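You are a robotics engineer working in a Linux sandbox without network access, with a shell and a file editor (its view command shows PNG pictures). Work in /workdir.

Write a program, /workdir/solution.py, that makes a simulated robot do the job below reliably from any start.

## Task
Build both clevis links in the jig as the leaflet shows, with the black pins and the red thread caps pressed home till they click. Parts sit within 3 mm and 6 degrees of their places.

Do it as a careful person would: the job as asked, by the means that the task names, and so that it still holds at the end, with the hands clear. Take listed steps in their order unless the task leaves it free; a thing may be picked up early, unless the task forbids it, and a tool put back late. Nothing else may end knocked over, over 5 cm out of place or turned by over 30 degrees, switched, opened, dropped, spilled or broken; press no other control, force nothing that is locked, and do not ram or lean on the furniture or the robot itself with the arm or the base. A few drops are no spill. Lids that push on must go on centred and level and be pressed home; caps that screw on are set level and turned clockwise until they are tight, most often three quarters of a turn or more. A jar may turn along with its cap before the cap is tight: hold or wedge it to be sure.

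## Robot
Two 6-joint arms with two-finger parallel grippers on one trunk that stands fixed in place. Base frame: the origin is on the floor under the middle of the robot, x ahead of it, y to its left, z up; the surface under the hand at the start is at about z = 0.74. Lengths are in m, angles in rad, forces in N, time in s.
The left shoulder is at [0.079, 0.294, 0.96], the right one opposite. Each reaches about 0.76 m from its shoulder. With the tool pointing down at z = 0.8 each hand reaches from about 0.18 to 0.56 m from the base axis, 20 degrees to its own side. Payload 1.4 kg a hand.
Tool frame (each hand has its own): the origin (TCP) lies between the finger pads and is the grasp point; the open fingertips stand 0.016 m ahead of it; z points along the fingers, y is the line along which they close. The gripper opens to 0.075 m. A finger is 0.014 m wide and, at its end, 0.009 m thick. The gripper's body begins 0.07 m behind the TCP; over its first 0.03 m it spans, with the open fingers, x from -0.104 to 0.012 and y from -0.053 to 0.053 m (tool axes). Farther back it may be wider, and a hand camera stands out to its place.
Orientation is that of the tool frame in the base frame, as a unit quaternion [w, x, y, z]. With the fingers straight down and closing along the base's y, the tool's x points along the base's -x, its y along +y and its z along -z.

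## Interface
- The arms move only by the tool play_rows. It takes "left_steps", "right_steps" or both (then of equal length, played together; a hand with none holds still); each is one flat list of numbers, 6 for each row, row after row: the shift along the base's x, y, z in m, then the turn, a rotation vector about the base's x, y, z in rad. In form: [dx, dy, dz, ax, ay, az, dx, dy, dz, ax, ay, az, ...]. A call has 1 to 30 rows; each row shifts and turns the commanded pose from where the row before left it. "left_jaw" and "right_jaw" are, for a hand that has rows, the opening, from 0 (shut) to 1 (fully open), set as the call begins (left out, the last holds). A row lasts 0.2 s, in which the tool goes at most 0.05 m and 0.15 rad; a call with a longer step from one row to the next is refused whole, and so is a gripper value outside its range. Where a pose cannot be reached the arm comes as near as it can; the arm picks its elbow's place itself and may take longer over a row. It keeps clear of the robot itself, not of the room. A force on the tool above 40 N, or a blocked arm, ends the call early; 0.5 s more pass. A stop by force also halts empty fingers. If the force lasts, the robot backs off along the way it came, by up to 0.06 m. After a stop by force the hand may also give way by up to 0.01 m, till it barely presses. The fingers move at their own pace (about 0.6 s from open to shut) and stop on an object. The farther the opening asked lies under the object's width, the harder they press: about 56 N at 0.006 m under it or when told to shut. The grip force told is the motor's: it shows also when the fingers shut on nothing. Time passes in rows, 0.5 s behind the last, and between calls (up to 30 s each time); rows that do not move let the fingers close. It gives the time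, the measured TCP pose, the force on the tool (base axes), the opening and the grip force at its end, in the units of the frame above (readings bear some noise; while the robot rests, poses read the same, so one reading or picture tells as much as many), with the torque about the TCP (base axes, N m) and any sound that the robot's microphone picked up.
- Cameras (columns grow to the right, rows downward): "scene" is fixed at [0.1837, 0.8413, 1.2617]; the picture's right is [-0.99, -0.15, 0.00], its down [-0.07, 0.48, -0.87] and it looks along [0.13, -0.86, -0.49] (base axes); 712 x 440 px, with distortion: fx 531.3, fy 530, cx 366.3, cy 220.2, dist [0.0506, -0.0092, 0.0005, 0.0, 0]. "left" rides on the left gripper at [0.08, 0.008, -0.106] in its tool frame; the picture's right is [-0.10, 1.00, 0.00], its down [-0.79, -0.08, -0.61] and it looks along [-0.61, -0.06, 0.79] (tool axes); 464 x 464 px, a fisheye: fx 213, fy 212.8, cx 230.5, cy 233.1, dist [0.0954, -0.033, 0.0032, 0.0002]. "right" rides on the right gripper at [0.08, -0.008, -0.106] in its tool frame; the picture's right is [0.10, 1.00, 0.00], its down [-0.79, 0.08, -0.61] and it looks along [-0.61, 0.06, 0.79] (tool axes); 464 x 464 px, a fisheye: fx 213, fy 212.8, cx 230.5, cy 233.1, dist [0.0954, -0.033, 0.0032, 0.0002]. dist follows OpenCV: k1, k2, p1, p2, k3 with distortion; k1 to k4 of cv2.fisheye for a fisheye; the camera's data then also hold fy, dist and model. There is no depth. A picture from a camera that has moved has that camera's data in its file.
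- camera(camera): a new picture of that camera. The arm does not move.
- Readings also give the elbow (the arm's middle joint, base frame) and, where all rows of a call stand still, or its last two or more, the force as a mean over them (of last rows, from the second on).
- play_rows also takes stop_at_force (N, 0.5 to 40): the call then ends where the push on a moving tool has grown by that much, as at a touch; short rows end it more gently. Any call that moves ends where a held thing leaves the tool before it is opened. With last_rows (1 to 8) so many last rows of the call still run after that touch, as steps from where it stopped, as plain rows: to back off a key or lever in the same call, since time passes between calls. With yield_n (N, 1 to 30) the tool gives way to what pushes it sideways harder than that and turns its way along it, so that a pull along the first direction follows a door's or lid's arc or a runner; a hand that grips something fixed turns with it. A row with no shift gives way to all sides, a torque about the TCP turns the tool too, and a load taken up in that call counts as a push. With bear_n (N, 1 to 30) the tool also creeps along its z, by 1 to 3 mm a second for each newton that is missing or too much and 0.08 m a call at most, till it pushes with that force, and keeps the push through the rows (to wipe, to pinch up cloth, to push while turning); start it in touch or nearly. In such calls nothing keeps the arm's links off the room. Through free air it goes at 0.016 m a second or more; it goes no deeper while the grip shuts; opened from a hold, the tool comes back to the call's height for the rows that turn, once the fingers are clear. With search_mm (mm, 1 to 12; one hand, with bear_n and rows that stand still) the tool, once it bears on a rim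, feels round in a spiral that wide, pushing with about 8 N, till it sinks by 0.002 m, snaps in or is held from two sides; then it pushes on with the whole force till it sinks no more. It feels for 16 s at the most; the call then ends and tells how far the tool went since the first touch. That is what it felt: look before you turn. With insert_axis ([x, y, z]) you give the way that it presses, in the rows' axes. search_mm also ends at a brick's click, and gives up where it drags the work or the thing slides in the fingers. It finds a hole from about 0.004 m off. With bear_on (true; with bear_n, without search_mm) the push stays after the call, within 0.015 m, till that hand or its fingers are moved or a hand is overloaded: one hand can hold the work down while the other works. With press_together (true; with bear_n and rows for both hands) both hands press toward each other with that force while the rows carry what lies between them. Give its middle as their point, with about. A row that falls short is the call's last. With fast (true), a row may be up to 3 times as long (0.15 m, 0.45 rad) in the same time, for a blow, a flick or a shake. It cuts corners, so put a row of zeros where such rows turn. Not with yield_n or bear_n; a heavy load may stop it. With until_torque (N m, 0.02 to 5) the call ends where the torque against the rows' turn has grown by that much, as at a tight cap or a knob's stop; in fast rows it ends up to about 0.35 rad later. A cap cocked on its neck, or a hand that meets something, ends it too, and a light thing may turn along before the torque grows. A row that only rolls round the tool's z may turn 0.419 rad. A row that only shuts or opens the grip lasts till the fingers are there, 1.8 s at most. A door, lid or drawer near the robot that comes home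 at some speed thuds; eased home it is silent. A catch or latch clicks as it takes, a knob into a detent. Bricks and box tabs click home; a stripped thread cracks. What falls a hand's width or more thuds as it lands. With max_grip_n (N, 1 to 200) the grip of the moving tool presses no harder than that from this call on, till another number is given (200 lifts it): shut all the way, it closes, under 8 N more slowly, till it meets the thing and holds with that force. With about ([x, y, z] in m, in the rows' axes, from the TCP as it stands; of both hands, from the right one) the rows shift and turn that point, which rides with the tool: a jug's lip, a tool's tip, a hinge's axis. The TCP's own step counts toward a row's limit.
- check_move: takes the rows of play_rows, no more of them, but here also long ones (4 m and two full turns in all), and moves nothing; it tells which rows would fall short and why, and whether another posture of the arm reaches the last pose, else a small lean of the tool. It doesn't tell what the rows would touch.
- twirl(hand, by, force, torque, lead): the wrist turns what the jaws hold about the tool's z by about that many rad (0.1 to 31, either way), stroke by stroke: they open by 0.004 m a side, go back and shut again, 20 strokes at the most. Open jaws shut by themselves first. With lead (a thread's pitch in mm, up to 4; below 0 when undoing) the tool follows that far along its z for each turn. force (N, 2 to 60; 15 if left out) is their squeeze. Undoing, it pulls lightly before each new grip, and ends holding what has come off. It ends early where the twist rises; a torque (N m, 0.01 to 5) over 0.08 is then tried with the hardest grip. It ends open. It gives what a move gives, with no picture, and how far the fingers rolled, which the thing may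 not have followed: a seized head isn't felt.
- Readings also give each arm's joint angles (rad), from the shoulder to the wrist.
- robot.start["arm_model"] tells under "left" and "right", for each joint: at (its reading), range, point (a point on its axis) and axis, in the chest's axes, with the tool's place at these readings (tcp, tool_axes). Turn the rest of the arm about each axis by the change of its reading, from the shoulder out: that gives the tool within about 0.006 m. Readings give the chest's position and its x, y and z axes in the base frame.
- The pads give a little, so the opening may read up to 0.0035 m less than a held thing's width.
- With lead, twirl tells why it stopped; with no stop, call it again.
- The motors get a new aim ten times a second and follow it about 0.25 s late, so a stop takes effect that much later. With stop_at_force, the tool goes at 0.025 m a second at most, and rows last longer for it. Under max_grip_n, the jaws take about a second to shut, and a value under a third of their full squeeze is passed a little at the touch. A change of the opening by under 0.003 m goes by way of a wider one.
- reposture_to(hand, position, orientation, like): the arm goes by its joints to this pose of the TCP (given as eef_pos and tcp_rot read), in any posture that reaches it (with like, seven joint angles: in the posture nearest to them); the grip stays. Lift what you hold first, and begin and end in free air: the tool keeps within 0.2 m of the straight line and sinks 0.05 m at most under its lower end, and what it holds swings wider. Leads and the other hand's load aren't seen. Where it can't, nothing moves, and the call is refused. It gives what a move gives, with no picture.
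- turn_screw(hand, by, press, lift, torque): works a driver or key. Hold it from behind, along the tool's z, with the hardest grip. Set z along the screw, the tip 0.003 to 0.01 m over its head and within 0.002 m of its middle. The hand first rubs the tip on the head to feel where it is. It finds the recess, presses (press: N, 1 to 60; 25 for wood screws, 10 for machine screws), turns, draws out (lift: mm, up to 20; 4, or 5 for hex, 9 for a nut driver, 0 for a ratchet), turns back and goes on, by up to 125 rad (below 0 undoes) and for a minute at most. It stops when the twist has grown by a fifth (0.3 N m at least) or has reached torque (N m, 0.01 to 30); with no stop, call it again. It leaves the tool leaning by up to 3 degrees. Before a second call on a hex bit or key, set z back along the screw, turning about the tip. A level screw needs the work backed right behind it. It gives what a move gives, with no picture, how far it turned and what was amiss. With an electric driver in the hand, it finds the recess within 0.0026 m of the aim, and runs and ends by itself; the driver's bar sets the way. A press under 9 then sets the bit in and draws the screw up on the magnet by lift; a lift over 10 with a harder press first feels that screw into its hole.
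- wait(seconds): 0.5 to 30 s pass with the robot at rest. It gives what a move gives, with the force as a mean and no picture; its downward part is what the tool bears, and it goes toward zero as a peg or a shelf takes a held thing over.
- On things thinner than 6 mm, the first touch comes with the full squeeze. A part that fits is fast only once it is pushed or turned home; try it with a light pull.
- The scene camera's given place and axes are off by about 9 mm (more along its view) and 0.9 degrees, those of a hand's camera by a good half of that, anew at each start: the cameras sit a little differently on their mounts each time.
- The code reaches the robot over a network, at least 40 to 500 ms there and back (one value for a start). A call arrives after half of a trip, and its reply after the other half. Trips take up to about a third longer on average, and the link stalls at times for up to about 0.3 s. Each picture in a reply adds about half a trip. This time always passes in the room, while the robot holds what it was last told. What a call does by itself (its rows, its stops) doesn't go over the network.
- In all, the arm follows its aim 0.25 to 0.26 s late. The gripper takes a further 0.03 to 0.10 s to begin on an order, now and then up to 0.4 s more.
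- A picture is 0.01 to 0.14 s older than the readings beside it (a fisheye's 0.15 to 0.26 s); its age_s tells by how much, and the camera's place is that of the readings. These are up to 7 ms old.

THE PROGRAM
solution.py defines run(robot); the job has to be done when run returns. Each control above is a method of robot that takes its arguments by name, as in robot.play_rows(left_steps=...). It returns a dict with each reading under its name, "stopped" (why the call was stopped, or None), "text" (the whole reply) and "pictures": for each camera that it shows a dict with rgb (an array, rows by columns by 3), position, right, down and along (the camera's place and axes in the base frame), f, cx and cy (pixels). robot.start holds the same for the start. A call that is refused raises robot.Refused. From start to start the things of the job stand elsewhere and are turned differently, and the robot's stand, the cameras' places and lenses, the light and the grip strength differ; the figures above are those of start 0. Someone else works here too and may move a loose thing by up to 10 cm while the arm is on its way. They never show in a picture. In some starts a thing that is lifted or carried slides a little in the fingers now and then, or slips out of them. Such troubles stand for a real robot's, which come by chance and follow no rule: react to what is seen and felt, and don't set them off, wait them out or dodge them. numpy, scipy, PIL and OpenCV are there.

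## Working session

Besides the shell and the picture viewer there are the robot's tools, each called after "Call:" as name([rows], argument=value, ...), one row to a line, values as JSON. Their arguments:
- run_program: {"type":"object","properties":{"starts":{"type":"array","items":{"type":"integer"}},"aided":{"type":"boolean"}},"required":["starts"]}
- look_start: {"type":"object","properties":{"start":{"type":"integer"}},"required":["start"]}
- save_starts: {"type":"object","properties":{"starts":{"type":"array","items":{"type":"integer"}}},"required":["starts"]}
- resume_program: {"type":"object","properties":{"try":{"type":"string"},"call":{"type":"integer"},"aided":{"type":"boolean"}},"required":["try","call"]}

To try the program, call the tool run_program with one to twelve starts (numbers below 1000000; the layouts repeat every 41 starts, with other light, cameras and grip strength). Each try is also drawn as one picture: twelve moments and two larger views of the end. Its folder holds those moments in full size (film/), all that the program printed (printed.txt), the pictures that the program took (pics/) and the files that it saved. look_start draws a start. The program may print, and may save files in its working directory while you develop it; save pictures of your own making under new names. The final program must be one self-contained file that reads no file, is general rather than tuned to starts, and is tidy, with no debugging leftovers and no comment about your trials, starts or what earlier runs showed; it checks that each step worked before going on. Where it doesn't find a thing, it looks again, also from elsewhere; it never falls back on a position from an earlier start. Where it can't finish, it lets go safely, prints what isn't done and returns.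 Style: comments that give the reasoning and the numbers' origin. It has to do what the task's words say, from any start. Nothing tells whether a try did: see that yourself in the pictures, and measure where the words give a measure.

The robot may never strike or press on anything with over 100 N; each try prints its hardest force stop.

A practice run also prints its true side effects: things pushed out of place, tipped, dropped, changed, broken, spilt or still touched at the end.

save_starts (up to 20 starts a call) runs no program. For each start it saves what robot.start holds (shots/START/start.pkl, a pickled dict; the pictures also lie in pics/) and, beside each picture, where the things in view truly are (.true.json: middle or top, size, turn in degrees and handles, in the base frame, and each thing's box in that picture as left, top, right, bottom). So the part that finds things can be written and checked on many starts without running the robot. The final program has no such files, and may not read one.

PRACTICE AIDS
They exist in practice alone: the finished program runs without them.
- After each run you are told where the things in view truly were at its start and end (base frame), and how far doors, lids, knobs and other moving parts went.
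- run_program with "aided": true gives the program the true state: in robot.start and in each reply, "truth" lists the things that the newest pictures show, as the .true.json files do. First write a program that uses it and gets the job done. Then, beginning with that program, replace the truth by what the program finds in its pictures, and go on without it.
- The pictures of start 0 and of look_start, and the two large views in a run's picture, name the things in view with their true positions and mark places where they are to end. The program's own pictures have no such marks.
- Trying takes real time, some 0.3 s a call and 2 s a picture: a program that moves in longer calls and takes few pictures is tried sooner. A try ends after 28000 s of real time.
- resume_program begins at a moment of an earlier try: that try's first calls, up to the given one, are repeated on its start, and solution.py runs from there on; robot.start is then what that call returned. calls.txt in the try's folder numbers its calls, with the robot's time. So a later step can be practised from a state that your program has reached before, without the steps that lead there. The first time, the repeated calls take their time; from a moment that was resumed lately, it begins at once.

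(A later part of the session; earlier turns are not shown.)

```bash
cd /workdir && cat src/65_look.py src/70_skills.py
```

```text
# ---------------------------------------------------------------- looking for things with either hand

SEARCH_POINTS = np.array([(x, y, TABLE) for y in (-0.38, -0.22, -0.07, 0.07, 0.22, 0.38)
                          for x in (0.15, 0.3, 0.46, 0.62)])
# Axes of the tool for looking, and where in them the camera has a free view past the fingers.
LOOKING = np.array([tool_axes(yaw * DEG, tilt * DEG) for yaw in range(-105, 106, 15) for tilt in range(-20, 51, 10)])
SIGHTS = np.array([far * unit((-np.tan(ahead * DEG), aside, 1))
                   for far in (0.175, 0.2, 0.23) for ahead in (-7, 6, 18, 28) for aside in (-0.5, 0, 0.5)])


class Station:
    """Both arms, and what they have seen and heard."""

    def __init__(self, robot):
        self.calibration, self.sounds, self.world = Calibration(), [], None
        self.handled = set()                # the kinds of which one has been in a hand
        self.patience = 160                 # so many more pictures may be spent on searching
        self.arms = {hand: Arm(robot, hand, self.calibration, self.sounds) for hand in HANDS}
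        # The hand that starts farther from the middle is the first to make room.
        self.active = max(HANDS, key=lambda hand: abs(self.arms[hand].read[1, 3]))

    def room(self):
        if self.world:
            return self.world.room()
        # Until the table has been seen, the hands keep high over it and away from its far end and sides.
        walls = np.zeros(MAP_SIZE, np.float32)
        walls[470:] = walls[:, :200] = walls[:, -200:] = 2
        return Room([(Shape().piece(box((100, 700), (-600, 600), (740, 800))), np.eye(4))], walls)

    def park(self):
        self.arms[self.active].travel(own_side(self.active, *PARKING), self.room())

    def use(self, hand):
        """The hands cannot come within 0.2 m of each other, so one waits aside while the other works."""
        if self.active != hand:
            self.park()
        self.active = hand
        return self.arms[hand]

    def best_of(self, T, dislike, opening, room, hands=HANDS):
        """The hand and the index of the best of these ways (rows of tool poses); None if none can be had."""
        if not len(T):
            return None
        costs = {hand: dislike + 0.8 * (hand != self.active) + pose_costs(
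            self.calibration, room, hand, T.reshape(-1, 4, 4), opening).reshape(len(T), -1).max(1) for hand in hands}
        hand = min(hands, key=lambda hand: costs[hand].min())
        return (hand, costs[hand].argmin()) if np.isfinite(costs[hand].min()) else None

    def survey(self, shift):
        views = []
        for hand in sorted(HANDS, key=lambda hand: hand == self.active):
            arm, own = self.use(hand), []
            for *place, opening in SURVEY:
                arm.travel(pose(shift) @ own_side(hand, *place), self.room(), opening)
                own.append(arm.look())
            if arm.table_colour is None:
                arm.table_colour = table_colour(own)
                for view in own:
                    view.balance(arm.table_colour)
            views += own
        return views

    def look_round(self):
        """Find the jig, calibrate the arms on it and note the loose parts."""
        views = []
        for shift in ((0, 0, 0), (0.02, 0, 0.04)):
            views += self.survey(shift)
            self.calibration.forget()
            if calibrate(self.calibration, views):
                self.world = World(self.calibration, views)
                self.world.notice(views)
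                say("found", [part.kind for part in self.world.loose])  #dbg
                return
        raise Trouble("the jig was not found")

    def lookouts(self, point, axes, opening, room):
        """Tool poses with these axes from which the camera sees a point: the poses, their lines of sight,
        and how little they are liked."""
        R, own = np.repeat(axes, len(SIGHTS), 0), np.tile(SIGHTS, (len(axes), 1))
        sights = (R @ own[..., None])[..., 0]
        T = pose(point - sights - R @ EYE, R)
        tips = fingers(T, opening)[:, :16]
        clear = ((room.gap(room.wide, tips) > 0.015) & (tips[..., 2].min(1) > TABLE + 0.05)
                 & ~SLAB.hides(point, point - sights, 0.014))
        behind = room.gap(room.near, point - sights[:, None] * np.linspace(0.1, 0.5, 12)[:, None]) < 0
        flat = np.maximum(np.arccos(-unit(sights)[:, 2]) / DEG - 35, 0)
        dislike = (3 * behind + 5 * self.world.glaring(point, point - sights) + 0.04 * flat
                   + 10 * np.linalg.norm(own, axis=1) + 4 * np.abs(own[:, 1]))
        return T[clear], unit(sights[clear]), dislike[clear]

    def view_of(self, point, yaw):
        """A picture of a spot from 0.2 m off, about along yaw; None if no hand gets there."""
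        room = self.room()
        T, sights, dislike = self.lookouts(point, LOOKING, 0.02, room)
        # The spot is wanted in the open middle of the picture, 25 degrees from straight down.
        wish, open_middle = rot(2, yaw) @ (0.42, 0, -0.91), T[:, :3, :3] @ (-0.35, 0, 0.94)
        dislike += 3 * np.linalg.norm(sights - wish, axis=1) + 2 * np.linalg.norm(sights - open_middle, axis=1)
        best = self.best_of(T, dislike, 0.02, room)
        if best:
            arm = self.use(best[0])
            arm.travel(T[best[1]], room, 0.02)
            return arm.look()

    def search(self, kind, spots):
        """Look at these (point, yaw) in turn, until one more part of this kind is known."""
        count = len(self.world.parts(kind))
        for point, yaw in spots[:self.patience]:
            self.patience -= 1
            view = self.view_of(np.r_[point[:2], TABLE], yaw)
            if view:
                self.world.notice([view], around(point, 0.15), kind if kind in self.handled else None)
                say("search", kind, np.array(point), view.hand, [part.kind for part in self.world.loose])  #dbg
            if len(self.world.parts(kind)) > count:
                return True
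            count = len(self.world.parts(kind))
        return False

    def find_again(self, part, point, start=None):
        """Forget where a part was thought to lie, and look for it round a point, or on its way there from start."""
        world = self.world
        world.loose = [other for other in world.loose if other is not part]
        known = world.parts(part.kind)
        under_slab = [(np.array([0.15, point[1], TABLE]), 0)] * int(point[0] < 0.28)
        way = [] if start is None else np.linspace(point, start, int(np.linalg.norm(start - point) / 0.17) + 2)[1:]
        spots = [(spot, 0) for spot in (point, *way)] + under_slab + [(point, 1), (point, -1)]
        if not self.search(part.kind, spots):
            world.hints[part.kind].append((9, point))
        for other in world.parts(part.kind):
            if other not in known:
                other.failures = part.failures + 1

    def search_table(self, kind, yaw):
        """Look for a missing part: first at the likely spots, then all over the table."""
        hints = [point for _, point in sorted(self.world.hints[kind], key=lambda hint: -hint[0])[:4]]
        self.world.hints[kind] = []
        if kind == "cap" and self.world.rack is not None:
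            hints.append(self.world.rack[:3, 3])
        # The grid is gone through from the side of the best hint, so that the hands change over only once.
        side = 1 if hints and hints[0][1] > 0 else -1
        return self.search(kind, [(point, yaw) for point in hints + list(SEARCH_POINTS[::-side])])


# ---------------------------------------------------------------- picking a part up and putting it down

class Load:
    """A part in a hand; H is its pose in the tool frame."""

    def __init__(self, part, H, tool):
        self.shape, self.H, self.prior, self.match = part.shape, H, H, 0.0
        # The pads centre it and square it. How high it lay is known least well.
        level = tool[:3, :3].T @ np.c_[unit(np.cross(tool[:3, 1], UP)), tool[:3, 1], UP]
        self.cov = (spread((0.8, 0.3, 0.8), 0, H[:3, :3].T @ level)
                    + self.scatter(0, (1, 1.2, 1.5 if part.kind in NESTS else 1)))

    def scatter(self, shift, turn):
        """A covariance from deviations along the tool's axes."""
        G = inv(self.H)
        return spread(shift, turn, G[:3, :3], act(G, PAD))

    def refit(self, view, screens=()):
        """Measure how the part lies in the fingers; False if it should show but does not. Its distance from
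        the camera hardly shows, so the fit starts from how it was gripped, unless it has clearly slid since."""
        if SLAB.hides(view.T[:3, 3], act(view.tool, [PAD]), 8 * MM)[0]:
            return True
        found = fit(view, self.shape, view.tool @ self.prior, self.cov, screens, 500)
        say("held", fmt(step_between(self.H, inv(view.tool) @ found.T)), "m%.2f s%.2f l%d" % (found.match, found.support, found.length))  #dbg
        if found.match < max(self.match - 0.15, 0.6):
            slid = fit(view, self.shape, view.tool @ self.H, self.scatter((3, 0.5, 3), (3, 7, 3)), screens, 3000)
            say("SLID?", fmt(step_between(self.H, inv(view.tool) @ slid.T)), "m%.2f>%.2f s%.2f>%.2f" % (found.match, slid.match, found.support, slid.support))  #dbg
            if slid.match + slid.support > found.match + found.support + 0.25:
                found, self.prior = slid, inv(view.tool) @ slid.T
        if found.match > 0.45:
            self.H, self.match = inv(view.tool) @ found.T, found.match
        keep(view, self.shape, view.tool @ self.H, "held", screens)  #dbg
        return found.match > 0.45 or not found.length

    def shift(self, by):
        """Take the part to lie farther by this vector (tool axes) than the pictures had it."""
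        self.H, self.prior = pose(by) @ self.H, pose(by) @ self.prior

    def points(self):
        return act(self.H, np.vstack(self.shape.corners)[::3])


class Carrier:
    """One arm moving one part."""

    def __init__(self, station, move):
        self.station, self.world, self.move = station, station.world, move
        self.part, self.kind = move.part, move.part.kind
        self.arm = station.use(move.hand)
        self.load = self.picked_at = self.turn = None

    def opening(self, T):
        return self.move.width + spare(self.kind, T)

    def first_look(self, hover, opening):
        """A picture of the part along another line than from the pose hover, if it can be with the wrist as there."""
        station, middle, room = self.station, self.part.middle(), self.world.room(self.part)
        T, sights, dislike = station.lookouts(middle, np.vstack([hover[None, :3, :3], LOOKING]), opening, room)
        parallax = np.arccos(np.clip(sights @ unit(middle - act(hover, EYE)), -1, 1)) / DEG
        turn = np.linalg.norm(T[:, :3, :3] - hover[:3, :3], axis=(1, 2))
        best = station.best_of(T, dislike + np.maximum(40 - parallax, 0) / 10 + turn, opening, room, [self.arm.hand])
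        say("lookout", best and ypr(T[best[1]]), best and "parallax %.0f steep %.0f" % (parallax[best[1]], np.arccos(-sights[best[1], 2]) / DEG))  #dbg
        self.arm.travel(T[best[1]] if best else self.arm.aloft(raised(hover, 0.05), 0), self.world.room(), opening)
        return self.arm.look()

    def approach(self):
        """Go up to the part; returns its pose as the hand sees it, or None if the plan no longer holds."""
        arm, world, move, part = self.arm, self.world, self.move, self.part
        opening, planned, fallen = self.opening(part.T), part.T, len(world.fallen_on([part]))
        first = self.first_look(part.T @ move.G @ HOVER, opening)
        world.notice([first], around(part.middle(), 0.09 if self.kind in NESTS else 0.06))
        keep(first, part.shape, part.T, "hover")  #dbg
        say("first", fmt(step_between(planned, part.T)), part.seen_in is first)  #dbg
        if part not in world.loose or part.seen_in is not first or part.T[:3, 2] @ planned[:3, 2] < 0:
            return None
        if len(world.fallen_on([part])) > fallen:
            return None
        T, room = part.T @ move.G, world.room(part)
        if not np.isfinite(pose_costs(world.calibration, room, arm.hand, raised(T, 3 * MM)[None], opening)[0]):
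            return None
        arm.travel(raised(T @ HOVER, 0.02), world.room())
        arm.line(T @ HOVER, step=0.01)
        # Away from the jig the hand's height over the table is known to only some 1.6 mm, so the part's distance is
        # also taken from where the two lines of sight cross. The move between the pictures is good to 1.2 mm.
        seen, cov = part.T, on_table(self.kind, part.T, 3, 2, lift=1.6)
        around_it = [(shape, at, 0) for shape, at in world.things(part)[1:]]
        for view in (first, arm.look()):
            found = fit(view, part.shape, seen, cov, around_it, 800)
            keep(view, part.shape, found.T, "hover")  #dbg
            say("hover", fmt(step_between(part.T, found.T)), "m%.2f s%.2f l%d" % (found.match, found.support, found.length))  #dbg
            should_show = found.length > 40 and not SLAB.hides(view.T[:3, 3], part.middle()[None], 0.02)[0]
            if found.match > 0.5:
                seen, cov = found.T, found.cov + spread(1.2, 0.3)
            elif should_show and view is not first:
                return None         # it has been moved meanwhile
        return seen

    def pick(self, seen):
        arm, move, part = self.arm, self.move, self.part
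        T, room = seen @ move.G, self.world.room(part)
        clearance = room.gap(room.tight, fingers(part.T @ move.G, self.opening(seen)))
        arm.line(T @ pose((0, 0, -0.028)), raised(T @ pose((0, 0, -0.015)), 5 * MM), step=0.011)
        # The pads give about a millimetre. A cap that reads wider has been caught together with the rack's ribs.
        widest = move.width + (0 if self.kind == "cap" else 2 * MM)
        for higher in (0, 2.5 * MM):
            if higher:
                arm.grip(self.opening(seen))
            if not arm.settle(raised(T, higher), (1.5, 1.5, 1), clearance):
                raise Trouble(f"the fingers do not get down to the {self.kind}")
            # Shutting, the pads move the part only along their own y and square it to themselves.
            missed = untwist(inv(arm.pose()) @ T) * (1, 0, 1, 0, 1, 0)
            arm.grip(0)
            say("width", arm.width / MM, move.width / MM, fmt(missed))  #dbg
            if arm.width < widest:
                break
        if not (5 * MM if move.rough else move.width - 4 * MM) < arm.width < widest:
            raise Trouble(f"the fingers did not get the {self.kind}")
        self.load, self.picked_at = Load(part, twist(missed) @ inv(move.G), T), arm.pose()
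        self.world.loose.remove(part)
        self.station.handled.add(self.kind)
        free = pose(part.way_out) @ arm.pose()
        arm.line(free, lifted(free), step=0.005 if part.way_out.any() else 0.012)
        if not move.rough and not self.load.refit(arm.look()):
            raise Trouble(f"the {self.kind} does not lie in the fingers as it should")

    def holding(self):
        return self.load is not None and self.arm.width > 5 * MM

    def tool_for(self, T, shift=(0, 0, 0)):
        """The tool's pose that puts the part at T, shifted by so many mm in that frame."""
        return T @ pose(np.multiply(shift, MM)) @ self.turn @ inv(self.load.H)

    def cost_of(self, place, room):
        """The cost of bringing the part there as it is held now, and the best turn of it."""
        grips = Grips([(inv(self.load.H), self.move.width, 0)], GRIPS[self.kind].turns[:1 if self.move.rough else None])
        cost, turn = grip_costs(self.world, room, self.arm.hand, self.kind, place.way, grips, False)
        return cost[0], turn[0] if np.isfinite(cost[0]) else self.move.turn

    def carry(self, place):
        """Take the part to the start of its way in."""
        room = self.world.room()
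        self.turn = self.cost_of(place, room)[1]
        self.arm.travel(self.tool_for(place.way[0]), room, load=self.load.points())

    def let_go(self):
        self.part.T, self.load = self.arm.pose() @ self.load.H, None
        self.arm.grip(self.opening(self.part.T))
        self.arm.rise(0.02)

    def set_down(self, tool, T):
        """Lower the part until it rests at T, and leave it there; tool is the tool's pose for that."""
        self.arm.line(raised(tool, 4 * MM), step=0.008, learn=0.5)
        self.arm.line(raised(tool, -3.5 * MM), step=0.003, learn=0)
        self.arm.relax()
        self.let_go()
        self.part.T, self.part.way_out = T, np.zeros(3)
        self.world.loose.append(self.part)

    def put_down(self, place):
        self.carry(place)
        if not self.move.rough:
            self.load.refit(self.arm.look())
        self.set_down(self.tool_for(place.way[-1]), place.way[-1] @ self.turn)

    def put_back(self):
        """Lay the part where it came from, or on a free spot if it came out of its seat."""
        room = self.world.room()
        if self.part.way_out.any():
            self.put_down(min(stopovers(self.world, room, self.kind), key=lambda place: self.cost_of(place, room)[0]))
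        else:
            self.arm.travel(lifted(self.picked_at), room, load=self.load.points())
            self.set_down(self.picked_at, self.part.T)

    def withdraw(self):
        """Open the empty fingers and draw them up."""
        arm, self.load = self.arm, None
        arm.grip(max(arm.width + 0.004, self.opening(self.part.T)))
        arm.rise(0.025)
```

```bash
cd /workdir && cat src/75_fit.py
```

```text
# ---------------------------------------------------------------- fitting a part to its seat
# A fork goes in along its -x, all other parts along their -z. Sizes are in mm.

# How far a part is from its seat when its leading end meets the peg, the rails, the hole or the stud.
MOUTH = {"blue": 9.3, "green": 9.3, "bush": 9.4, "fork": 46.0, "pin": 29.7, "cap": 20.0}
# Where its other end lies, on which the shut fingers can push, and the forces (N) to try in turn.
# About 5 N make a pin or a cap click; 10 N sideways would bend the wrist too far.
PUSHING = {"blue": (4.5, (6,)), "green": (4.5, (6,)), "bush": (5.5, (6,)), "fork": (57.5, (2,)),
           "pin": (21.2, (6, 12, 20)), "cap": (10.9, (5, 8))}
CLICKING = ("pin", "cap")
# Where a round part can be stood on something firm and flat beside its mouth, from its seat, and how high
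# over the plate that is: the bar where the saddle carries it, the fork's back, and the plate itself.
FOOTHOLDS = {"bush": ((-22, 0, 9.4), SADDLE + 9), "pin": ((16, 0, 29.7), 2 * FORK_HEIGHT), "cap": ((3.7, 0, 27), 0)}
# Aims for getting in, along the line of sight and across it; the arm's own aim scatters by some 0.7 mm.
AIMS = ((0, 0), (0, 0), (-1, 0), (1, 0), (0, 0), (0, 0.9), (0, -0.9), (-2, 0), (2, 0), (0, 0))
ENTERED = {"pin": 10, "cap": 5}     # so far past the mouth it is surely in; a pin has to have reached the bush
FINGER_END = 6.0        # the thickness of a finger where it pushes sideways


class Blocked(Trouble):
    """A part that is held as it should be finds no way into its seat."""


def bases_of(seat):
    """The seats of the parts that this one goes into or onto, the one that it meets first coming last."""
    kind, nest, end = seat
    bar, fork = (nest, nest, 0), ("fork", nest, end)
    return {"bush": [bar], "pin": [bar, fork], "cap": [fork]}.get(kind, [])


class Fitter(Carrier):
    """One arm bringing one part to its seat; target is that seat's pose as the last picture had it."""

    def __init__(self, station, move):
        super().__init__(station, move)
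        self.seat, self.out = move.goal.seat, np.eye(3)[0 if self.kind == "fork" else 2]
        self.jig = self.target = None
        self.left_at = MOUTH[self.kind]         # how far from its seat it may be once it is let go
        self.felt = 0.0                         # how far from it the last push ended

    # ---- looking

    def sight(self, view, learn=False):
        """Measure the part and its seat in the same picture, so that the arm's errors cancel."""
        world = self.world
        if self.load and not self.holding():
            raise Trouble(f"the {self.kind} has slipped out")

        def screens(jig, without=None):
            own = view.tool @ self.load.H if self.load else self.part.T
            return ([(part.shape, jig @ part.T, 1.5 * MM) for seat, part in world.seated.items() if seat != without]
                    + [(self.part.shape, own, 1.5 * MM)] * (without != self.seat))

        found = sight_jig(world.calibration, view, screens(world.calibration.jig()), learn)
        say("jig m%.2f l%d" % (found.match, found.length), fmt(step_between(world.calibration.jig(), found.T)), np.sqrt(np.diag(found.cov)[:3]) / MM)  #dbg
        self.jig = world.calibration.jig() if view.jig is None else view.jig
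        keep(view, JIG, self.jig, "jig", screens(self.jig))  #dbg
        if self.load:
            self.load.refit(view, screens(self.jig, self.seat))
        self.target = self.jig @ seat_pose(*self.seat)
        for base in bases_of(self.seat):
            # On its pegs a bar can turn by 3 degrees. A fork slides between its rails until it is pinned.
            part, slides = world.seated[base], self.kind == "pin" and self.load is not None
            play = spread((0.3, 0.3, 0.2), (0.2, 0.2, 1.6)) if base[0] in NESTS else spread(
                (2 if slides else 0.4, 0.9, 0.2), (0.2, 0.2, 2))
            found = fit(view, part.shape, self.jig @ seat_pose(*base), play, screens(self.jig, base), 1000)
            say("base m%.2f l%d" % (found.match, found.length), fmt(untwist(inv(self.jig @ seat_pose(*base)) @ found.T)), base[0])  #dbg
            keep(view, part.shape, found.T, "base", screens(self.jig, base))  #dbg
            if found.match > 0.5 and found.length > 80:
                part.T = inv(self.jig) @ found.T
            self.target = self.seat_on(base)

    def seat_on(self, base):
        """The seat's pose as it lies on that seated part."""
        return self.jig @ self.world.seated[base].T @ inv(seat_pose(*base)) @ seat_pose(*self.seat)

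    def offset(self):
        """Where the held part is, in mm from its seat."""
        return (inv(self.target) @ self.arm.pose() @ self.load.H)[:3, 3] / MM

    def out_by(self, T):
        return (inv(self.target) @ T)[:3, 3] @ self.out / MM

    def inspect(self, view):
        """How far out of its seat the part that was let go lies; None if it does not lie on its way in."""
        self.sight(view)
        free = spread((3, 1, 0.4), (1, 0.5, 1.5)) if self.kind == "fork" else spread((0.5, 0.5, 2.5), 1.5)
        others = [(part.shape, raised(self.jig @ part.T, -2 * MM), 0) for part in self.world.seated.values()]
        fits = [fit(view, self.part.shape, self.target @ pose(self.out * far * MM), free, others, 600)
                for far in np.arange(0, self.left_at + 3, 8)]
        # Seen from straight above, a part's height hardly shows; then what the fingers felt decides.
        found = max(fits, key=lambda found: found.match + found.support - 0.025 * abs(self.out_by(found.T) - self.felt))
        say("SEATED m%.2f s%.2f l%d" % (found.match, found.support, found.length), fmt(untwist(inv(self.target) @ found.T)), np.array([f.match + f.support for f in fits]))  #dbg
        keep(view, self.part.shape, found.T, "seated", others)  #dbg
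        if found.match + found.support > 1.22:      # the bar's eye alone gives a fork's outline up to 1.2
            self.part.T = found.T
            return self.out_by(found.T)

    def clicked(self):
        """The catch snaps as it takes, and pops if it is pulled out again."""
        return self.kind in CLICKING and self.station.sounds[-1:] in (["snap"], ["click"])

    # ---- with the part in the fingers

    def line_up(self, shift, tolerance):
        """Bring the part to its seat, shifted so, till a picture shows it there within the tolerances."""
        for _ in range(4):
            self.arm.line(self.tool_for(self.target, shift), step=0.006, learn=0.5, shake=True)
            self.sight(self.arm.look())
            say("line_up", self.offset() - shift, fmt(step_between(self.tool_for(self.target, shift), self.arm.pose()))[3:])  #dbg
            if np.linalg.norm((self.offset() - shift) / tolerance) < 1:
                break

    def advance(self, shift):
        """Move slowly where the part may touch: the soft arm pushes with under 1 N for each mm held back."""
        self.arm.line(self.tool_for(self.target, shift), step=0.0025, learn=0)
        say("advance", np.array(shift), self.offset(), self.station.sounds)  #dbg
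        return self.offset()

    def press(self, tool, point, forces):
        """Press toward the seat with growing force, until a click."""
        for force in forces:
            if not self.clicked():
                self.arm.press(tool, -self.target[:3, :3] @ self.out * force, point)
                say("press", force, fmt(step_between(tool, self.arm.pose())), self.station.sounds)  #dbg
        self.arm.relax()

    def go_in(self, aim):
        """From just before the mouth, feel whether the part goes in at aim; returns how far it got."""
        mouth = MOUTH[self.kind]
        at = self.advance(aim - (6 if self.kind == "pin" else 8) * UP)
        if self.kind == "pin" and at[2] < mouth - 2.5:
            # Once it is in the fork's upper ear, the pin draws the fork into line with the bush.
            self.target = self.seat_on(bases_of(self.seat)[0])
            self.advance(aim - 6 * UP)
        if self.kind in CLICKING and at[2] < mouth - 2.5:
            at = self.advance(aim - 16 * UP)
        return at

    def line_of_sight(self):
        """From the camera to the held part, in the tool's axes."""
        return unit(self.load.H[:3, 3] - self.world.calibration.mount(self.arm.hand)[:3, 3])

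    def grip_higher(self, by):
        """Grip the part afresh where it stands."""
        arm = self.arm
        arm.relax()
        stands = arm.pose() @ self.load.H
        arm.grip(self.opening(stands))
        arm.settle(raised(arm.pose(), by), (1.5, 1.5, 1))
        arm.grip(0)
        self.load = Load(self.part, inv(arm.pose()) @ stands, arm.pose())
        self.load.shift((0, -self.load.H[1, 3], 0))
        say("REGRIP", self.load.H[:3, 3] / MM, arm.width / MM)  #dbg

    def gauge(self, regrip=True):
        """A picture tells the held part's place well but for its distance from the camera. Stood on
        something, it has a known height, and that gives the distance, unless a fingertip touches first."""
        shift, level = FOOTHOLDS[self.kind]
        rest = self.tool_for(self.target, shift)
        self.arm.line(raised(rest, 4 * MM), step=0.006, learn=0)
        self.arm.line(raised(rest, -4.5 * MM), step=0.003, learn=0)
        self.sight(self.arm.look())
        tool, ray = inv(self.jig) @ self.arm.pose(), self.line_of_sight()
        gap = act(tool @ self.load.H, np.vstack(self.part.shape.corners))[:, 2].min() - level * MM
        tips, dip = fingers(tool, self.arm.width)[:, 2].min() - level * MM, -tool[2, :3] @ ray
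        if tips > MM and abs(gap) < 8 * MM:
            # The gap is measured to 0.45 mm, the distance was known to 2 mm: (0.45 / 2) ** 2 = 0.05.
            self.load.shift(ray * gap * dip / (dip ** 2 + 0.05))
        say("GAUGE gap %.1f tips %.1f dip %.2f" % (gap / MM, tips / MM, dip), fmt(step_between(rest, self.arm.pose()))[:3])  #dbg
        if self.kind == "bush" and regrip and tips < 4.3 * MM:
            # The fingertips would meet the bar before it is clear that the bush has gone in.
            self.grip_higher(6 * MM - tips)
            self.gauge(regrip=False)
            return
        self.arm.line(raised(self.arm.pose(), 4.5 * MM), step=0.004, learn=0)

    def enter(self):
        """Get the part's leading end onto the pegs or the stud, or into the hole; the chamfers catch it
        from about a millimetre off."""
        mouth = MOUTH[self.kind]
        for count, (along, across) in enumerate(AIMS):
            if count in (0, 4) and self.kind in FOOTHOLDS:
                self.gauge()
            ray = unit(self.target[:3, :3].T @ self.arm.pose()[:3, :3] @ self.line_of_sight() * (1, 1, 0))
            aim = along * ray + across * np.cross(ray, UP) + mouth * UP
            self.line_up(aim + 3.5 * UP, (0.8, 0.8, 2.5))
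            at = self.go_in(aim)
            if at[2] < mouth - ENTERED.get(self.kind, 3):
                return
            say("BLOCKED", at, ray)  #dbg
            self.advance(at * (1, 1, 0) + (mouth + 4) * UP)
        raise Blocked(f"the {self.kind} does not go in")

    def drop_in(self):
        """A bar or a bush: the fingertips meet the work first, and it falls the last bit."""
        self.enter()
        self.press(self.tool_for(self.target), self.load.H[:3, 3], (2,))

    def snap_in(self):
        self.enter()
        for _ in range(3):
            if self.offset()[2] > 5 and not self.clicked():
                self.advance((0, 0, max(2, self.offset()[2] - 12)))
        # If it does not click now it is cocked in the fingers, and more force would not help.
        self.press(self.tool_for(self.target), self.load.H[:3, 3], (5, 7))

    def lay_in(self):
        """A fork is set on the plate with just its round nose between the rails, which then guide it. Held, it
        would jam on the bar as the wrist bends, so it is let go before that and pushed the rest of the way."""
        self.line_up((43, 0, 3.5), (2, 1.3, 2))
        if (np.abs(self.advance((43, 0, 0))[1:]) > (2.6, 3.8)).any():
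            raise Blocked("the fork does not get down between its rails")
        if self.move.width < 0.05:      # else a finger is in front of its nose
            self.advance((28, 0, 0))
        self.left_at = self.felt = self.offset()[0]
        self.advance((self.left_at, 0, -2))
        self.arm.relax()

    def fit_in(self):
        self.carry(self.move.place)
        self.sight(self.arm.look(), learn=True)
        self.station.sounds.clear()
        {"fork": self.lay_in, "pin": self.snap_in, "cap": self.snap_in}.get(self.kind, self.drop_in)()
        self.let_go()

    def is_in(self):
        """Whether the held part is so far in that drawing it out might take the others along."""
        offset = self.offset()
        return offset @ self.out < MOUTH[self.kind] - 5 and np.linalg.norm(np.cross(offset, self.out)) < 5

    def back_out(self):
        """Draw the held part back from the mouth."""
        far = MOUTH[self.kind] + 6 - self.offset() @ self.out
        self.arm.line(pose(self.target[:3, :3] @ self.out * max(far, 0) * MM) @ self.arm.pose(), step=0.005, learn=0)

    # ---- with the part let go

    def pushing_grips(self):
        """Poses of the tool in the seat's frame, its shut fingers on the seated part's end, with their point
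        of touch and lean. Parts that lie level are pushed with the outside of a finger, the others with the tips."""
        end, outward = self.out * PUSHING[self.kind][0] * MM, self.target[:3, :3] @ self.out
        level = abs(outward[2]) < 0.5
        yaws = heading(outward) + np.array([90, -90]) * DEG if level else np.arange(-120, 121, 15) * DEG
        for yaw, tilt in product(yaws, (-30, -25, -18, -10, 0, 10, 20)):
            R = tool_axes(yaw, tilt * DEG)
            x, z = near_tip(tilt, 7 * level)
            touch = np.array([x, -np.sign(R[:, 1] @ outward) * FINGER_END * level, z]) * MM
            yield inv(self.target) @ pose(act(self.target, end) - R @ touch, R), touch, abs(tilt)

    def push(self):
        """Push the part home with shut fingers; a fork only if it is seen to lie straight before its seat."""
        G, touch, lean = (np.array(column) for column in zip(*self.pushing_grips()))
        opening = {"bush": 0.011, "fork": 0, "cap": 0}.get(self.kind, 0.005)
        back, near = (pose(self.out * far * MM) for far in (self.left_at + 6, 6))
        ways = np.stack([self.target @ back @ G, self.target @ near @ G], 1)
        # Where loose parts leave no room at all, they have to be brushed aside.
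        best = (self.station.best_of(ways, lean / 20, opening, self.world.room())
                or self.station.best_of(ways, lean / 20, opening, Room(self.world.fixed(), self.world.walls)))
        if not best:
            raise Trouble(f"no hand gets behind the {self.kind}")
        self.arm, G, touch = self.station.use(best[0]), G[best[1]], touch[best[1]]
        say("PUSH", best[0], ypr(self.target @ G), self.left_at)  #dbg
        room = Room(self.world.things() + [(self.part.shape, self.part.T)], self.world.walls)
        self.arm.travel(raised(self.target @ back @ G, 0.018 * (opening == 0)), room, opening)
        if self.kind != "fork":
            self.sight(self.arm.look())
        elif self.inspect(self.arm.look()) is None:
            return
        self.arm.line(self.target @ back @ G, step=0.006, learn=0.5, shake=True)
        self.arm.settle(self.target @ back @ G, (2, 2, 1.5))
        self.arm.line(self.target @ G, step=0.004, learn=0)
        self.press(self.target @ G, touch, PUSHING[self.kind][1])
        self.felt = self.out_by(self.arm.pose() @ inv(G))
        say("felt", self.felt)  #dbg
        clear = self.target @ pose(self.out * 0.008) @ inv(self.target) @ self.arm.pose()
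        self.arm.line(clear, raised(clear, 0.02), step=0.008, learn=0)

    def is_home(self):
        """Pins and caps are home when they have clicked; the others when a picture shows them there."""
        if self.kind in CLICKING:
            return self.clicked()
        far = self.inspect(self.arm.look())
        return far is not None and far < 1.8

    def review(self):
        """How far out of its seat the part lies, seen afresh from wherever it shows; None if it is not there."""
        for yaw in (0, 1, -1):
            view = self.station.view_of((self.world.calibration.jig() @ seat_pose(*self.seat))[:3, 3], yaw)
            if view:
                self.arm, far = self.station.arms[view.hand], self.inspect(view)
                if far is not None:
                    return far

    def finish(self):
        """See the part home. If that fails, it counts as loose again."""
        world, part = self.world, self.part
        home = self.kind != "fork" and self.is_home()
        for _ in range(2):
            if not home:
                self.push()
                home = self.is_home()
        far = None if home else self.review()
        # A bush's height shows only to some 3 mm, but it is either down or up on the bar's rim.
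        limit = MOUTH["bush"] / 2 if self.kind == "bush" else 2.2
        if home or far is not None and self.kind not in CLICKING and far < limit:
            say("HOME", self.seat)  #dbg
            part.T = seat_pose(*self.seat)
            world.seated[self.seat] = part
        elif far is None:
            self.station.find_again(part, self.target[:3, 3], self.picked_at[:3, 3])
        else:
            say("STUCK", self.seat, far)  #dbg
            part.way_out = self.target[:3, :3] @ self.out * max(MOUTH[self.kind] + 2 - far, 1) * MM
            part.failures += 1
            world.loose.append(part)
```

```bash
cd /workdir && cat src/80_job.py src/90_run.py src/30_models.py src/40_room.py
```

```text
# ---------------------------------------------------------------- the whole job

ORDER = ("blue", "green", "bush", "fork", "pin", "cap")         # the leaflet's steps
NAMES = {"blue": "bar", "green": "bar", "bush": "bush", "fork": "fork", "pin": "lock pin", "cap": "thread cap"}


def seats_of(kind):
    return [(kind, kind, 0)] if kind in NESTS else [(kind, nest, end) for nest in NESTS for end in (1, -1)]


def step_before(seat):
    kind, nest, end = seat
    return None if kind in NESTS else (nest, nest, 0) if kind == "bush" else (ORDER[ORDER.index(kind) - 1], nest, end)


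def persist(action, *arguments):
    """An arm that was stopped has backed off by itself, so what it was doing is worth trying again."""
    for last in (False, False, True):
        try:
            return action(*arguments)
        except Trouble:
            say("TROUBLE again", __import__("sys").exc_info()[1])  #dbg
            if last:
                raise


class Job:
    def __init__(self, robot):
        self.station, self.fitter = Station(robot), None
        self.tried = {}         # for each seat, the fitter that last left a part there

    def clear_hand(self):
        """Leave the fingers empty and clear; tells whether they still had the part and laid it down again."""
        fitter = self.fitter
        fitter.arm.relax()
        if not fitter.holding():
            fitter.withdraw()
            return False
        if fitter.target is not None:
            if fitter.is_in():
                fitter.let_go()
                return False
            fitter.back_out()
            fitter.target = None
        fitter.put_back()
        return True

    def make(self, move):
        """Make one move of one part, and tidy up if it goes wrong."""
        station, part = self.station, move.part
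        self.fitter = fitter = persist(Fitter, station, move)
        try:
            seen = fitter.approach()
            if seen is None:
                say("REPLAN")  #dbg
                part.failures += 0.5
                if part.seen_in is not fitter.arm.seen:
                    station.world.misses.append((part.middle(), fitter.arm.seen.T[:3, 3]))
                    station.find_again(part, part.middle())
                return
            fitter.pick(seen)
            if not move.place.seat:
                fitter.put_down(move.place)
                if move.rough:
                    part.failures = -1
                    station.find_again(part, part.middle())
                return
            fitter.fit_in()
        except Trouble as trouble:
            say("TROUBLE", trouble)  #dbg
            where, carried = fitter.arm.pose()[:3, 3], part not in station.world.loose
            laid_down = persist(self.clear_hand)
            if laid_down and isinstance(trouble, Blocked) and part.kind == "cap" and not station.world.in_cradle(part):
                # Perhaps it met the stud with its closed end.
                part.failures, part.sure = part.failures + 1, 9
                part.turn_round()
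                return
            if laid_down or not carried:
                if is_upright(part.kind, part.T):       # it may be gripped from any side, so try another
                    station.world.misses.append((part.middle(), act(part.T @ move.G @ HOVER, EYE)))
                persist(station.find_again, part, part.middle())
                return
            if fitter.target is None:
                persist(station.find_again, part, where, part.middle())
                return
        self.tried[move.goal.seat] = fitter
        persist(fitter.finish)

    def found_in(self, seat):
        """Whether a part that was lost sight of lies in its seat after all; it is then seen home."""
        fitter = self.tried.pop(seat, None)
        if not fitter or fitter.review() is None:
            return False
        fitter.part = Part(fitter.kind, fitter.part.T)
        self.station.sounds.clear()
        fitter.finish()
        return True

    def plan(self, kind, seats):
        """The next move for these seats. A pin that has fallen onto one of the parts is taken away first,
        and so is whatever lies in the way to a seat or leaves the fingers no room."""
        world, active = self.station.world, self.station.active
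        parts = world.parts(kind)

        def aside(others):
            moves = (Planner(world, other.kind).choose([other], seats_of(other.kind)[:1], active, aside=True)
                     for other in others if other.failures < 4)
            return next(filter(None, moves), None)

        planner = Planner(world, kind)
        in_the_way = [other for other in obstacles(world, seats) if other.kind != kind]
        move = aside(world.fallen_on(parts) + in_the_way) or planner.choose(parts, seats, active)
        if move and (move.cost < 8 or move.part.kind != kind):
            return move
        pairs = [(move.part, move.goal.seat)] if move else zip(parts, seats)
        return (aside(other for pair in pairs for other in planner.hindrances(*pair)) or move
                or aside(obstacles(world, seats, 0.05) + world.beside(parts, 0.05)))

    def fill(self, kind):
        """Seat all parts of one kind."""
        station, world, yaws = self.station, self.station.world, [-0.3, 0.9, -1.1]
        for _ in range(5 * len(seats_of(kind)) + 8):
            seats = [seat for seat in seats_of(kind)
                     if seat not in world.seated and step_before(seat) in (None, *world.seated)]
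            if not seats or not yaws:
                return
            move = self.plan(kind, seats)
            if move:
                say("MOVE", move.goal.seat, move.hand, "cost %.1f w%.0f" % (move.cost, move.width / MM), move.part.T[:3, 3], ypr(move.part.T @ move.G), "ROUGH" * move.rough, "direct" if move.place.seat else "via %s" % move.place.way[-1][:3, 3])  #dbg
                self.make(move)
                continue
            say("NO MOVE", kind, seats, [part.T[:3] for part in world.parts(kind)])  #dbg
            # Parts for which there is no move may have been seen wrongly.
            doubtful = [part for part in world.loose
                        if part.kind == kind and part.failures < 3 or part in obstacles(world, seats)]
            for part in doubtful:
                persist(station.find_again, part, part.middle())
            if doubtful or not world.parts(kind) and any(persist(self.found_in, seat) for seat in seats):
                continue
            if not persist(station.search_table, kind, yaws[0]):
                yaws.pop(0)

    def build(self):
        persist(self.station.look_round)
        # What could not be found or reached at first may be had once the table is emptier.
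        for kind in ORDER * 2:
            try:
                self.fill(kind)
            except Trouble as trouble:
                print(f"Trouble with a {NAMES[kind]}: {trouble}")

    def leave(self):
        """Let go of whatever is still held, and take the working hand out of the way."""
        if self.fitter and self.fitter.load:
            persist(self.clear_hand)
        persist(self.station.park)

    def undone(self):
        seated = self.station.world.seated if self.station.world else {}
        return [seat for kind in ORDER for seat in seats_of(kind) if seat not in seated]


def run(robot):
    job = Job(robot)
    for step in (job.build, job.leave):
        try:
            step()
        except Trouble as trouble:
            print(f"Gave up: {trouble}.")
    for kind, nest, _ in job.undone():
        print(f"Not done: a {NAMES[kind]} of the {nest} link is not in its place.")


# ---------------------------------------------------------------- the gripper, the jig and the parts
# All sizes are in mm and were measured from hand camera pictures.

def camera_mount(hand):
    """The camera's place in the tool frame, as the robot's data give it."""
    m = MIRROR[hand]
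    axes = np.array([[0, 1, 0], [-0.7918, 0, -0.6108], [-0.6108, 0, 0.7918]]).T
    return pose((0.08, -0.008 * m, -0.106), rot(2, -5.7 * DEG * m) @ axes)


def finger_outlines(opening):
    """The edges of both fingers that the hand's own camera sees against the table."""
    rim = np.array([(5.7, 21.3, -44), (5.5, 15.7, -30), (6.8, 8.2, -15), (5.4, 6.0, -2), (6, 2.7, 15.5),
                    (6, 0.6, 16), (5.5, 0, 16), (-4, 0, 16), (-5.4, 0, 15), (-16.5, 0.2, 5),
                    (-29.4, 0.9, -10), (-42.7, 1.9, -25)]) + (0, opening / MM / 2, 0)
    shape = Shape()
    for side in (1, -1):
        shape.wire((rim * (1, side, 1))[::side], (0.6, 0, -0.8), -1)
    return shape


def gripper(opening):
    """The fingers and the body as solids, for what they hide from the camera."""
    tip = np.vstack([box((-5, 6), (0, 2.7), (16,)), box((-33, 6.5), (0, 8.4), (-15,))])
    base = np.vstack([box((-33, 6.5), (0, 8.4), (-15,)), box((-60, 6), (0,), (-40,)), box((-60, 6), (24,), (-48,)),
                      box((-70, 12), (-20, 24), (-62,))])
    shape = Shape().piece(box((-104, 12), (-55, 55), (-100, -58)))
    for side in (1, -1):
        for piece in (tip, base):
            shape.piece((piece + (0, opening / MM / 2, 0)) * (1, side, 1))
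    return shape


# The slab that carries the arms; from behind its front edge a camera cannot see the table's near end.
SLAB = Shape().piece(box((-200, 162), (-420, 420), (800, 867)))
SLAB_FOOT = np.array([163.7, 0, 859.8])         # on the lower edge of its front
SLAB_RIM = Shape().wire([SLAB_FOOT + (0, 400, 0), SLAB_FOOT - (0, 400, 0)], UP, -1, gap=3)

# The jig's frame lies in the middle of the plate's top, x toward the long nest.
PLATE = np.array([70.2, 138.2, 12.0])
NESTS = {"blue": (40, 60, 16), "green": (-40, 48, 9)}       # x of the nest, y of its holes and of its pegs
SADDLE = 6.5


def jig_shape():
    shape = Shape().piece(box((-PLATE[0], PLATE[0]), (-PLATE[1], PLATE[1]), (-11.1, 0)), outline=-1, gap=5)
    for x, hole, peg in NESTS.values():
        shape.piece(box((x - 8.9, x + 8.9), (13.5 - hole, hole - 13.5), (0, SADDLE)), top=1, gap=3)
        for end in (1, -1):
            shape.piece(lathe([(3.7, SADDLE), (3.7, 12.7), (1.6, 15.8)], at=(x, end * peg, 0), n=8))
            shape.ring((x, end * hole, 0), 6.1, 0, n=10)
            for side in (1, -1):
                shape.piece(box((x + side * 12.9, x + side * 16.3), (end * (hole - 7.7), end * (hole + 33.7)),
                                (0, 3.9)), top=1, gap=3)
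    return shape


JIG = jig_shape()
# All that is not the plate's plain top: the saddles, pegs and rails, and the holes.
FITTINGS = Shape()
FITTINGS.corners = JIG.corners[1:] + [lathe([(7, 0)], at=(x, end * hole, 0), n=10) * MM
                                      for x, hole, _ in NESTS.values() for end in (1, -1)]

# The rack's frame lies on the table under the middle of its row of caps, x toward its tall block.
CRADLES = [pose((0, y * MM, 14 * MM), rot(1, -np.pi / 2)) for y in (-60, -20, 20, 60)]
WARM = (1, 0, -1)


def rack_shape():
    shape = Shape(WARM).piece(box((-22.4, 74), (-85, 85), (0, 6)), outline=1, gap=5)
    shape.piece(box((38, 74), (-85, 85), (6, 29)), outline=1, gap=5).joined()
    # Each cap lies between two ribs, 3 mm high. Fingers that catch them lift the whole rack, so 1.5 mm are added.
    for cradle, side in product(CRADLES, (1, -1)):
        shape.piece(box((-11, 11), cradle[1, 3] / MM + side * np.array([8.3, 9.5]), (6, 10.5)))
    return shape


RACK = rack_shape()


def bar_shape(nest, channel):
    """x runs along the bar."""
    _, hole, peg = NESTS[nest]
    shape = Shape(channel).piece(box((-hole, hole), (-8.75, 8.75), (-4.3, 4.3)), outline=1, top=0, gap=2.5)
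    for end in (1, -1):
        shape.piece(lathe([(12.6, -4.3), (12.6, 4.3)], at=(end * hole, 0, 0)), outline=1, top=0)
        for side in (1, -1):
            shape.ring((end * hole, 0, side * 4.3), 8.3, -1, side=side, n=16)
            shape.ring((end * peg, 0, side * 4.3), 3.9, -1, side=side, n=10)
    return shape.joined()


def fork_shape():
    """The origin lies between the ears' holes, x runs toward the stud and z along the holes."""
    a = np.linspace(90, 270, 11) * DEG
    ear = np.vstack([12.25 * np.c_[np.cos(a), np.sin(a)], [(18.8, -12.25), (18.8, 12.25)]])
    shape = Shape().piece(box((18.8, 28.55), (-12.25, 12.25), (-11.9, 11.9)), outline=0, top=0)
    for side in (1, -1):
        shape.piece([(x, y, side * z) for x, y in ear for z in (6.8, 11.9)], outline=0, top=0)
        shape.ring((0, 0, side * 11.9), 5.05, 0, side=side, n=14)
    shape.piece(lathe([(8.9, 28.55), (8.9, 34.1), (7.9, 35.1)], axis=0, n=16), outline=0)
    return shape.piece(lathe([(5.75, 35.1), (5.75, 56.35), (4.55, 57.55)], axis=0, n=16), outline=0).joined()


# The round parts have their origin in the middle, and go in along their -z.
ROUND = ("bush", "pin", "cap")
BUSH = (Shape(WARM).piece(lathe([(10, 4.1), (10, 5.5)]), outline=1)
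        .piece(lathe([(6.4, -4.4), (7.4, -3.4), (7.4, 4.1)]), outline=1)
        .ring((0, 0, 5.5), 5.15, -1, n=16).ring((0, 0, -5.5), 5.15, -1, side=-1, n=16))
PIN = (Shape().piece(lathe([(8.2, 8.2), (8.7, 8.7), (8.7, 19.7), (7.25, 21.15)]), outline=-1)
       .piece(lathe([(3.95, -20.8), (4.9, -18.8), (4.9, 8.2)], n=16), outline=0).ring((0, 0, 21.5), 3.6, 1, n=12))
CAP = (Shape((1, -1, 0)).piece(lathe([(8.23, -10.85), (8.23, 9.45), (6.85, 10.85)]), outline=1)
       .ring((0, 0, -10.85), 5.9, -1, side=-1, n=14))
FORK = fork_shape()
SHAPES = {"blue": bar_shape("blue", (-1, 0, 1)), "green": bar_shape("green", (-0.7, 1, -0.3)),
          "bush": BUSH, "fork": FORK, "pin": PIN, "cap": CAP}


# ---------------------------------------------------------------- room for the hand

def finger_points():
    """Points on one finger, from its pad (y = 0) outward; rows: z, values of x, thickness. It touches things
    sooner than its outline suggests: as a block 14 mm wide at the tip, with a heel 11.5 mm above that."""
    cuts = [(16, (7, 2, -2.5, -7), 9), (10, (7, -7), 9), (4.5, (7, -14, -20, -27, -33.5), 9), (-5, (7, -44), 9),
            (-12, (7, -52), 11), (-21, (7, -62), 17), (-30, (7, -72), 21), (-42, (7, -86), 22), (-56, (7, -102), 22)]
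    return np.array([(x, y, z) for z, xs, thick in cuts for y in (0, thick) for x in xs]) * MM


FINGER = finger_points()
OUTSIDES = np.tile((FINGER[:, 1] > 0) & ((FINGER[:, 2] < 0) | (FINGER[:, 2] > 0.015)), 2)
# The body as the robot's data bound it, the wrist behind it, and the camera on its bracket.
BODY = np.vstack([box(np.linspace(-104, 12, 7), np.linspace(-53, 53, 7), (-68,)),
                  box((-104, -46, 12), (-53, 0, 53), (-100,)), lathe([(48, -150), (48, -220)], at=(-44, 0, 0), n=10),
                  box((30, 50), (-10, 10), (-112,)), box((72, 104), (-20, 0, 20), (-116,)),
                  box((88,), (-20, 0, 20), (-100, -132))]) * MM
# The corners that the robot's own check for meeting itself goes by.
CORNERS = np.vstack([box((-20, -68), (-52, 52), (-68,)), box((-104, 12), (-25, 25), (-70,)),
                     box((-104,), (-48, 48), (-100,)), box((-94,), (-16, 16), (-150,)),
                     box((74, 88, 102), (-18, 18), (-116,)), box((88,), (-18, 18), (-102, -130))]) * MM
EYE, PAD = np.array([0.08, 0, -0.106]), np.array([0, 0, 0.011])      # the camera, and where the pads hold
SLAB_EDGE = np.array([0.165, 0.868])        # its front and its top, as that check has them
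SLAB_UNDERSIDE = 0.788      # that check has 0.795, but goes by the command, which lies somewhat over the tool
MAP_CORNER, MAP_SIZE = np.array([0.1, -0.64]), (760, 1280)      # the map of heights has cells of 1 mm


def fingers(T, opening):
    own = FINGER + np.multiply.outer(np.asarray(opening) / 2, (0, 1, 0))[..., None, :]
    own = np.concatenate([own, own * (1, -1, 1)], -2)
    return own @ np.swapaxes(T[..., :3, :3], -1, -2) + T[..., None, :3, 3]


def gap_to_robot(hand, T, q, opening):
    """The least distance of the hand from the slab and from its own arm's foot: both where it truly
    is (T), and where the robot's own check takes it to be by the joint readings q."""
    P = np.concatenate([points for at in (T, forward(hand, q))
                        for points in (act(at, CORNERS), fingers(at, opening)[..., OUTSIDES, :])], -2)
    foot = np.maximum(np.linalg.norm(P[..., :2] - shoulder(hand)[:2], axis=-1) - 0.06, P[..., 2] - 1.03)
    return np.maximum(np.minimum((P[..., ::2] - SLAB_EDGE).max(-1), foot), SLAB_UNDERSIDE - P[..., 2]).min(-1)


def cells(P):
    return np.clip(np.rint((P[..., :2] - MAP_CORNER) / MM).astype(np.int32), 0, np.subtract(MAP_SIZE, 1))


class Room:
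    """How high things stand over each spot of the table, with 1, 4 and 10 mm to spare round them."""

    def __init__(self, things, walls):
        top = np.full(MAP_SIZE, TABLE, np.float32)
        pieces = [act(T, corners) for shape, T in things for corners in shape.corners]
        for P in sorted(pieces, key=lambda P: P[:, 2].max()):
            cv2.fillConvexPoly(top, cv2.convexHull(cells(P)[:, ::-1].copy()), float(P[:, 2].max()))
        self.tight, self.near, self.wide = (cv2.dilate(top, np.ones((n, n), np.uint8)) for n in (3, 9, 21))
        # A pin that stands on its tip falls at the least touch, so it is given a wide berth if that can be had.
        self.walls, self.by_pins = walls, np.zeros_like(top)
        for shape, T in things:
            if shape is PIN and T[2, 2] > 0.9 and T[2, 3] < TABLE + 24 * MM:
                cv2.circle(self.by_pins, cells(T[:3, 3])[::-1].tolist(), 26, TABLE + 50 * MM, -1)

    @staticmethod
    def gap(heights, P):
        return (P[..., 2] - heights[tuple(np.moveaxis(cells(P), -1, 0))]).min(-1)

    def travel_gap(self, hand, T, q, opening, load):
        P = np.concatenate([act(T, np.vstack([BODY, load])), fingers(T, opening)], -2)
        # A standing pin, the tallest part, may have been put anywhere meanwhile.
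        return np.min([self.gap(self.wide, P), self.gap(self.walls, P), P[..., 2].min(-1) - TABLE - 40 * MM,
                       gap_to_robot(hand, T, q, opening)], 0)
```

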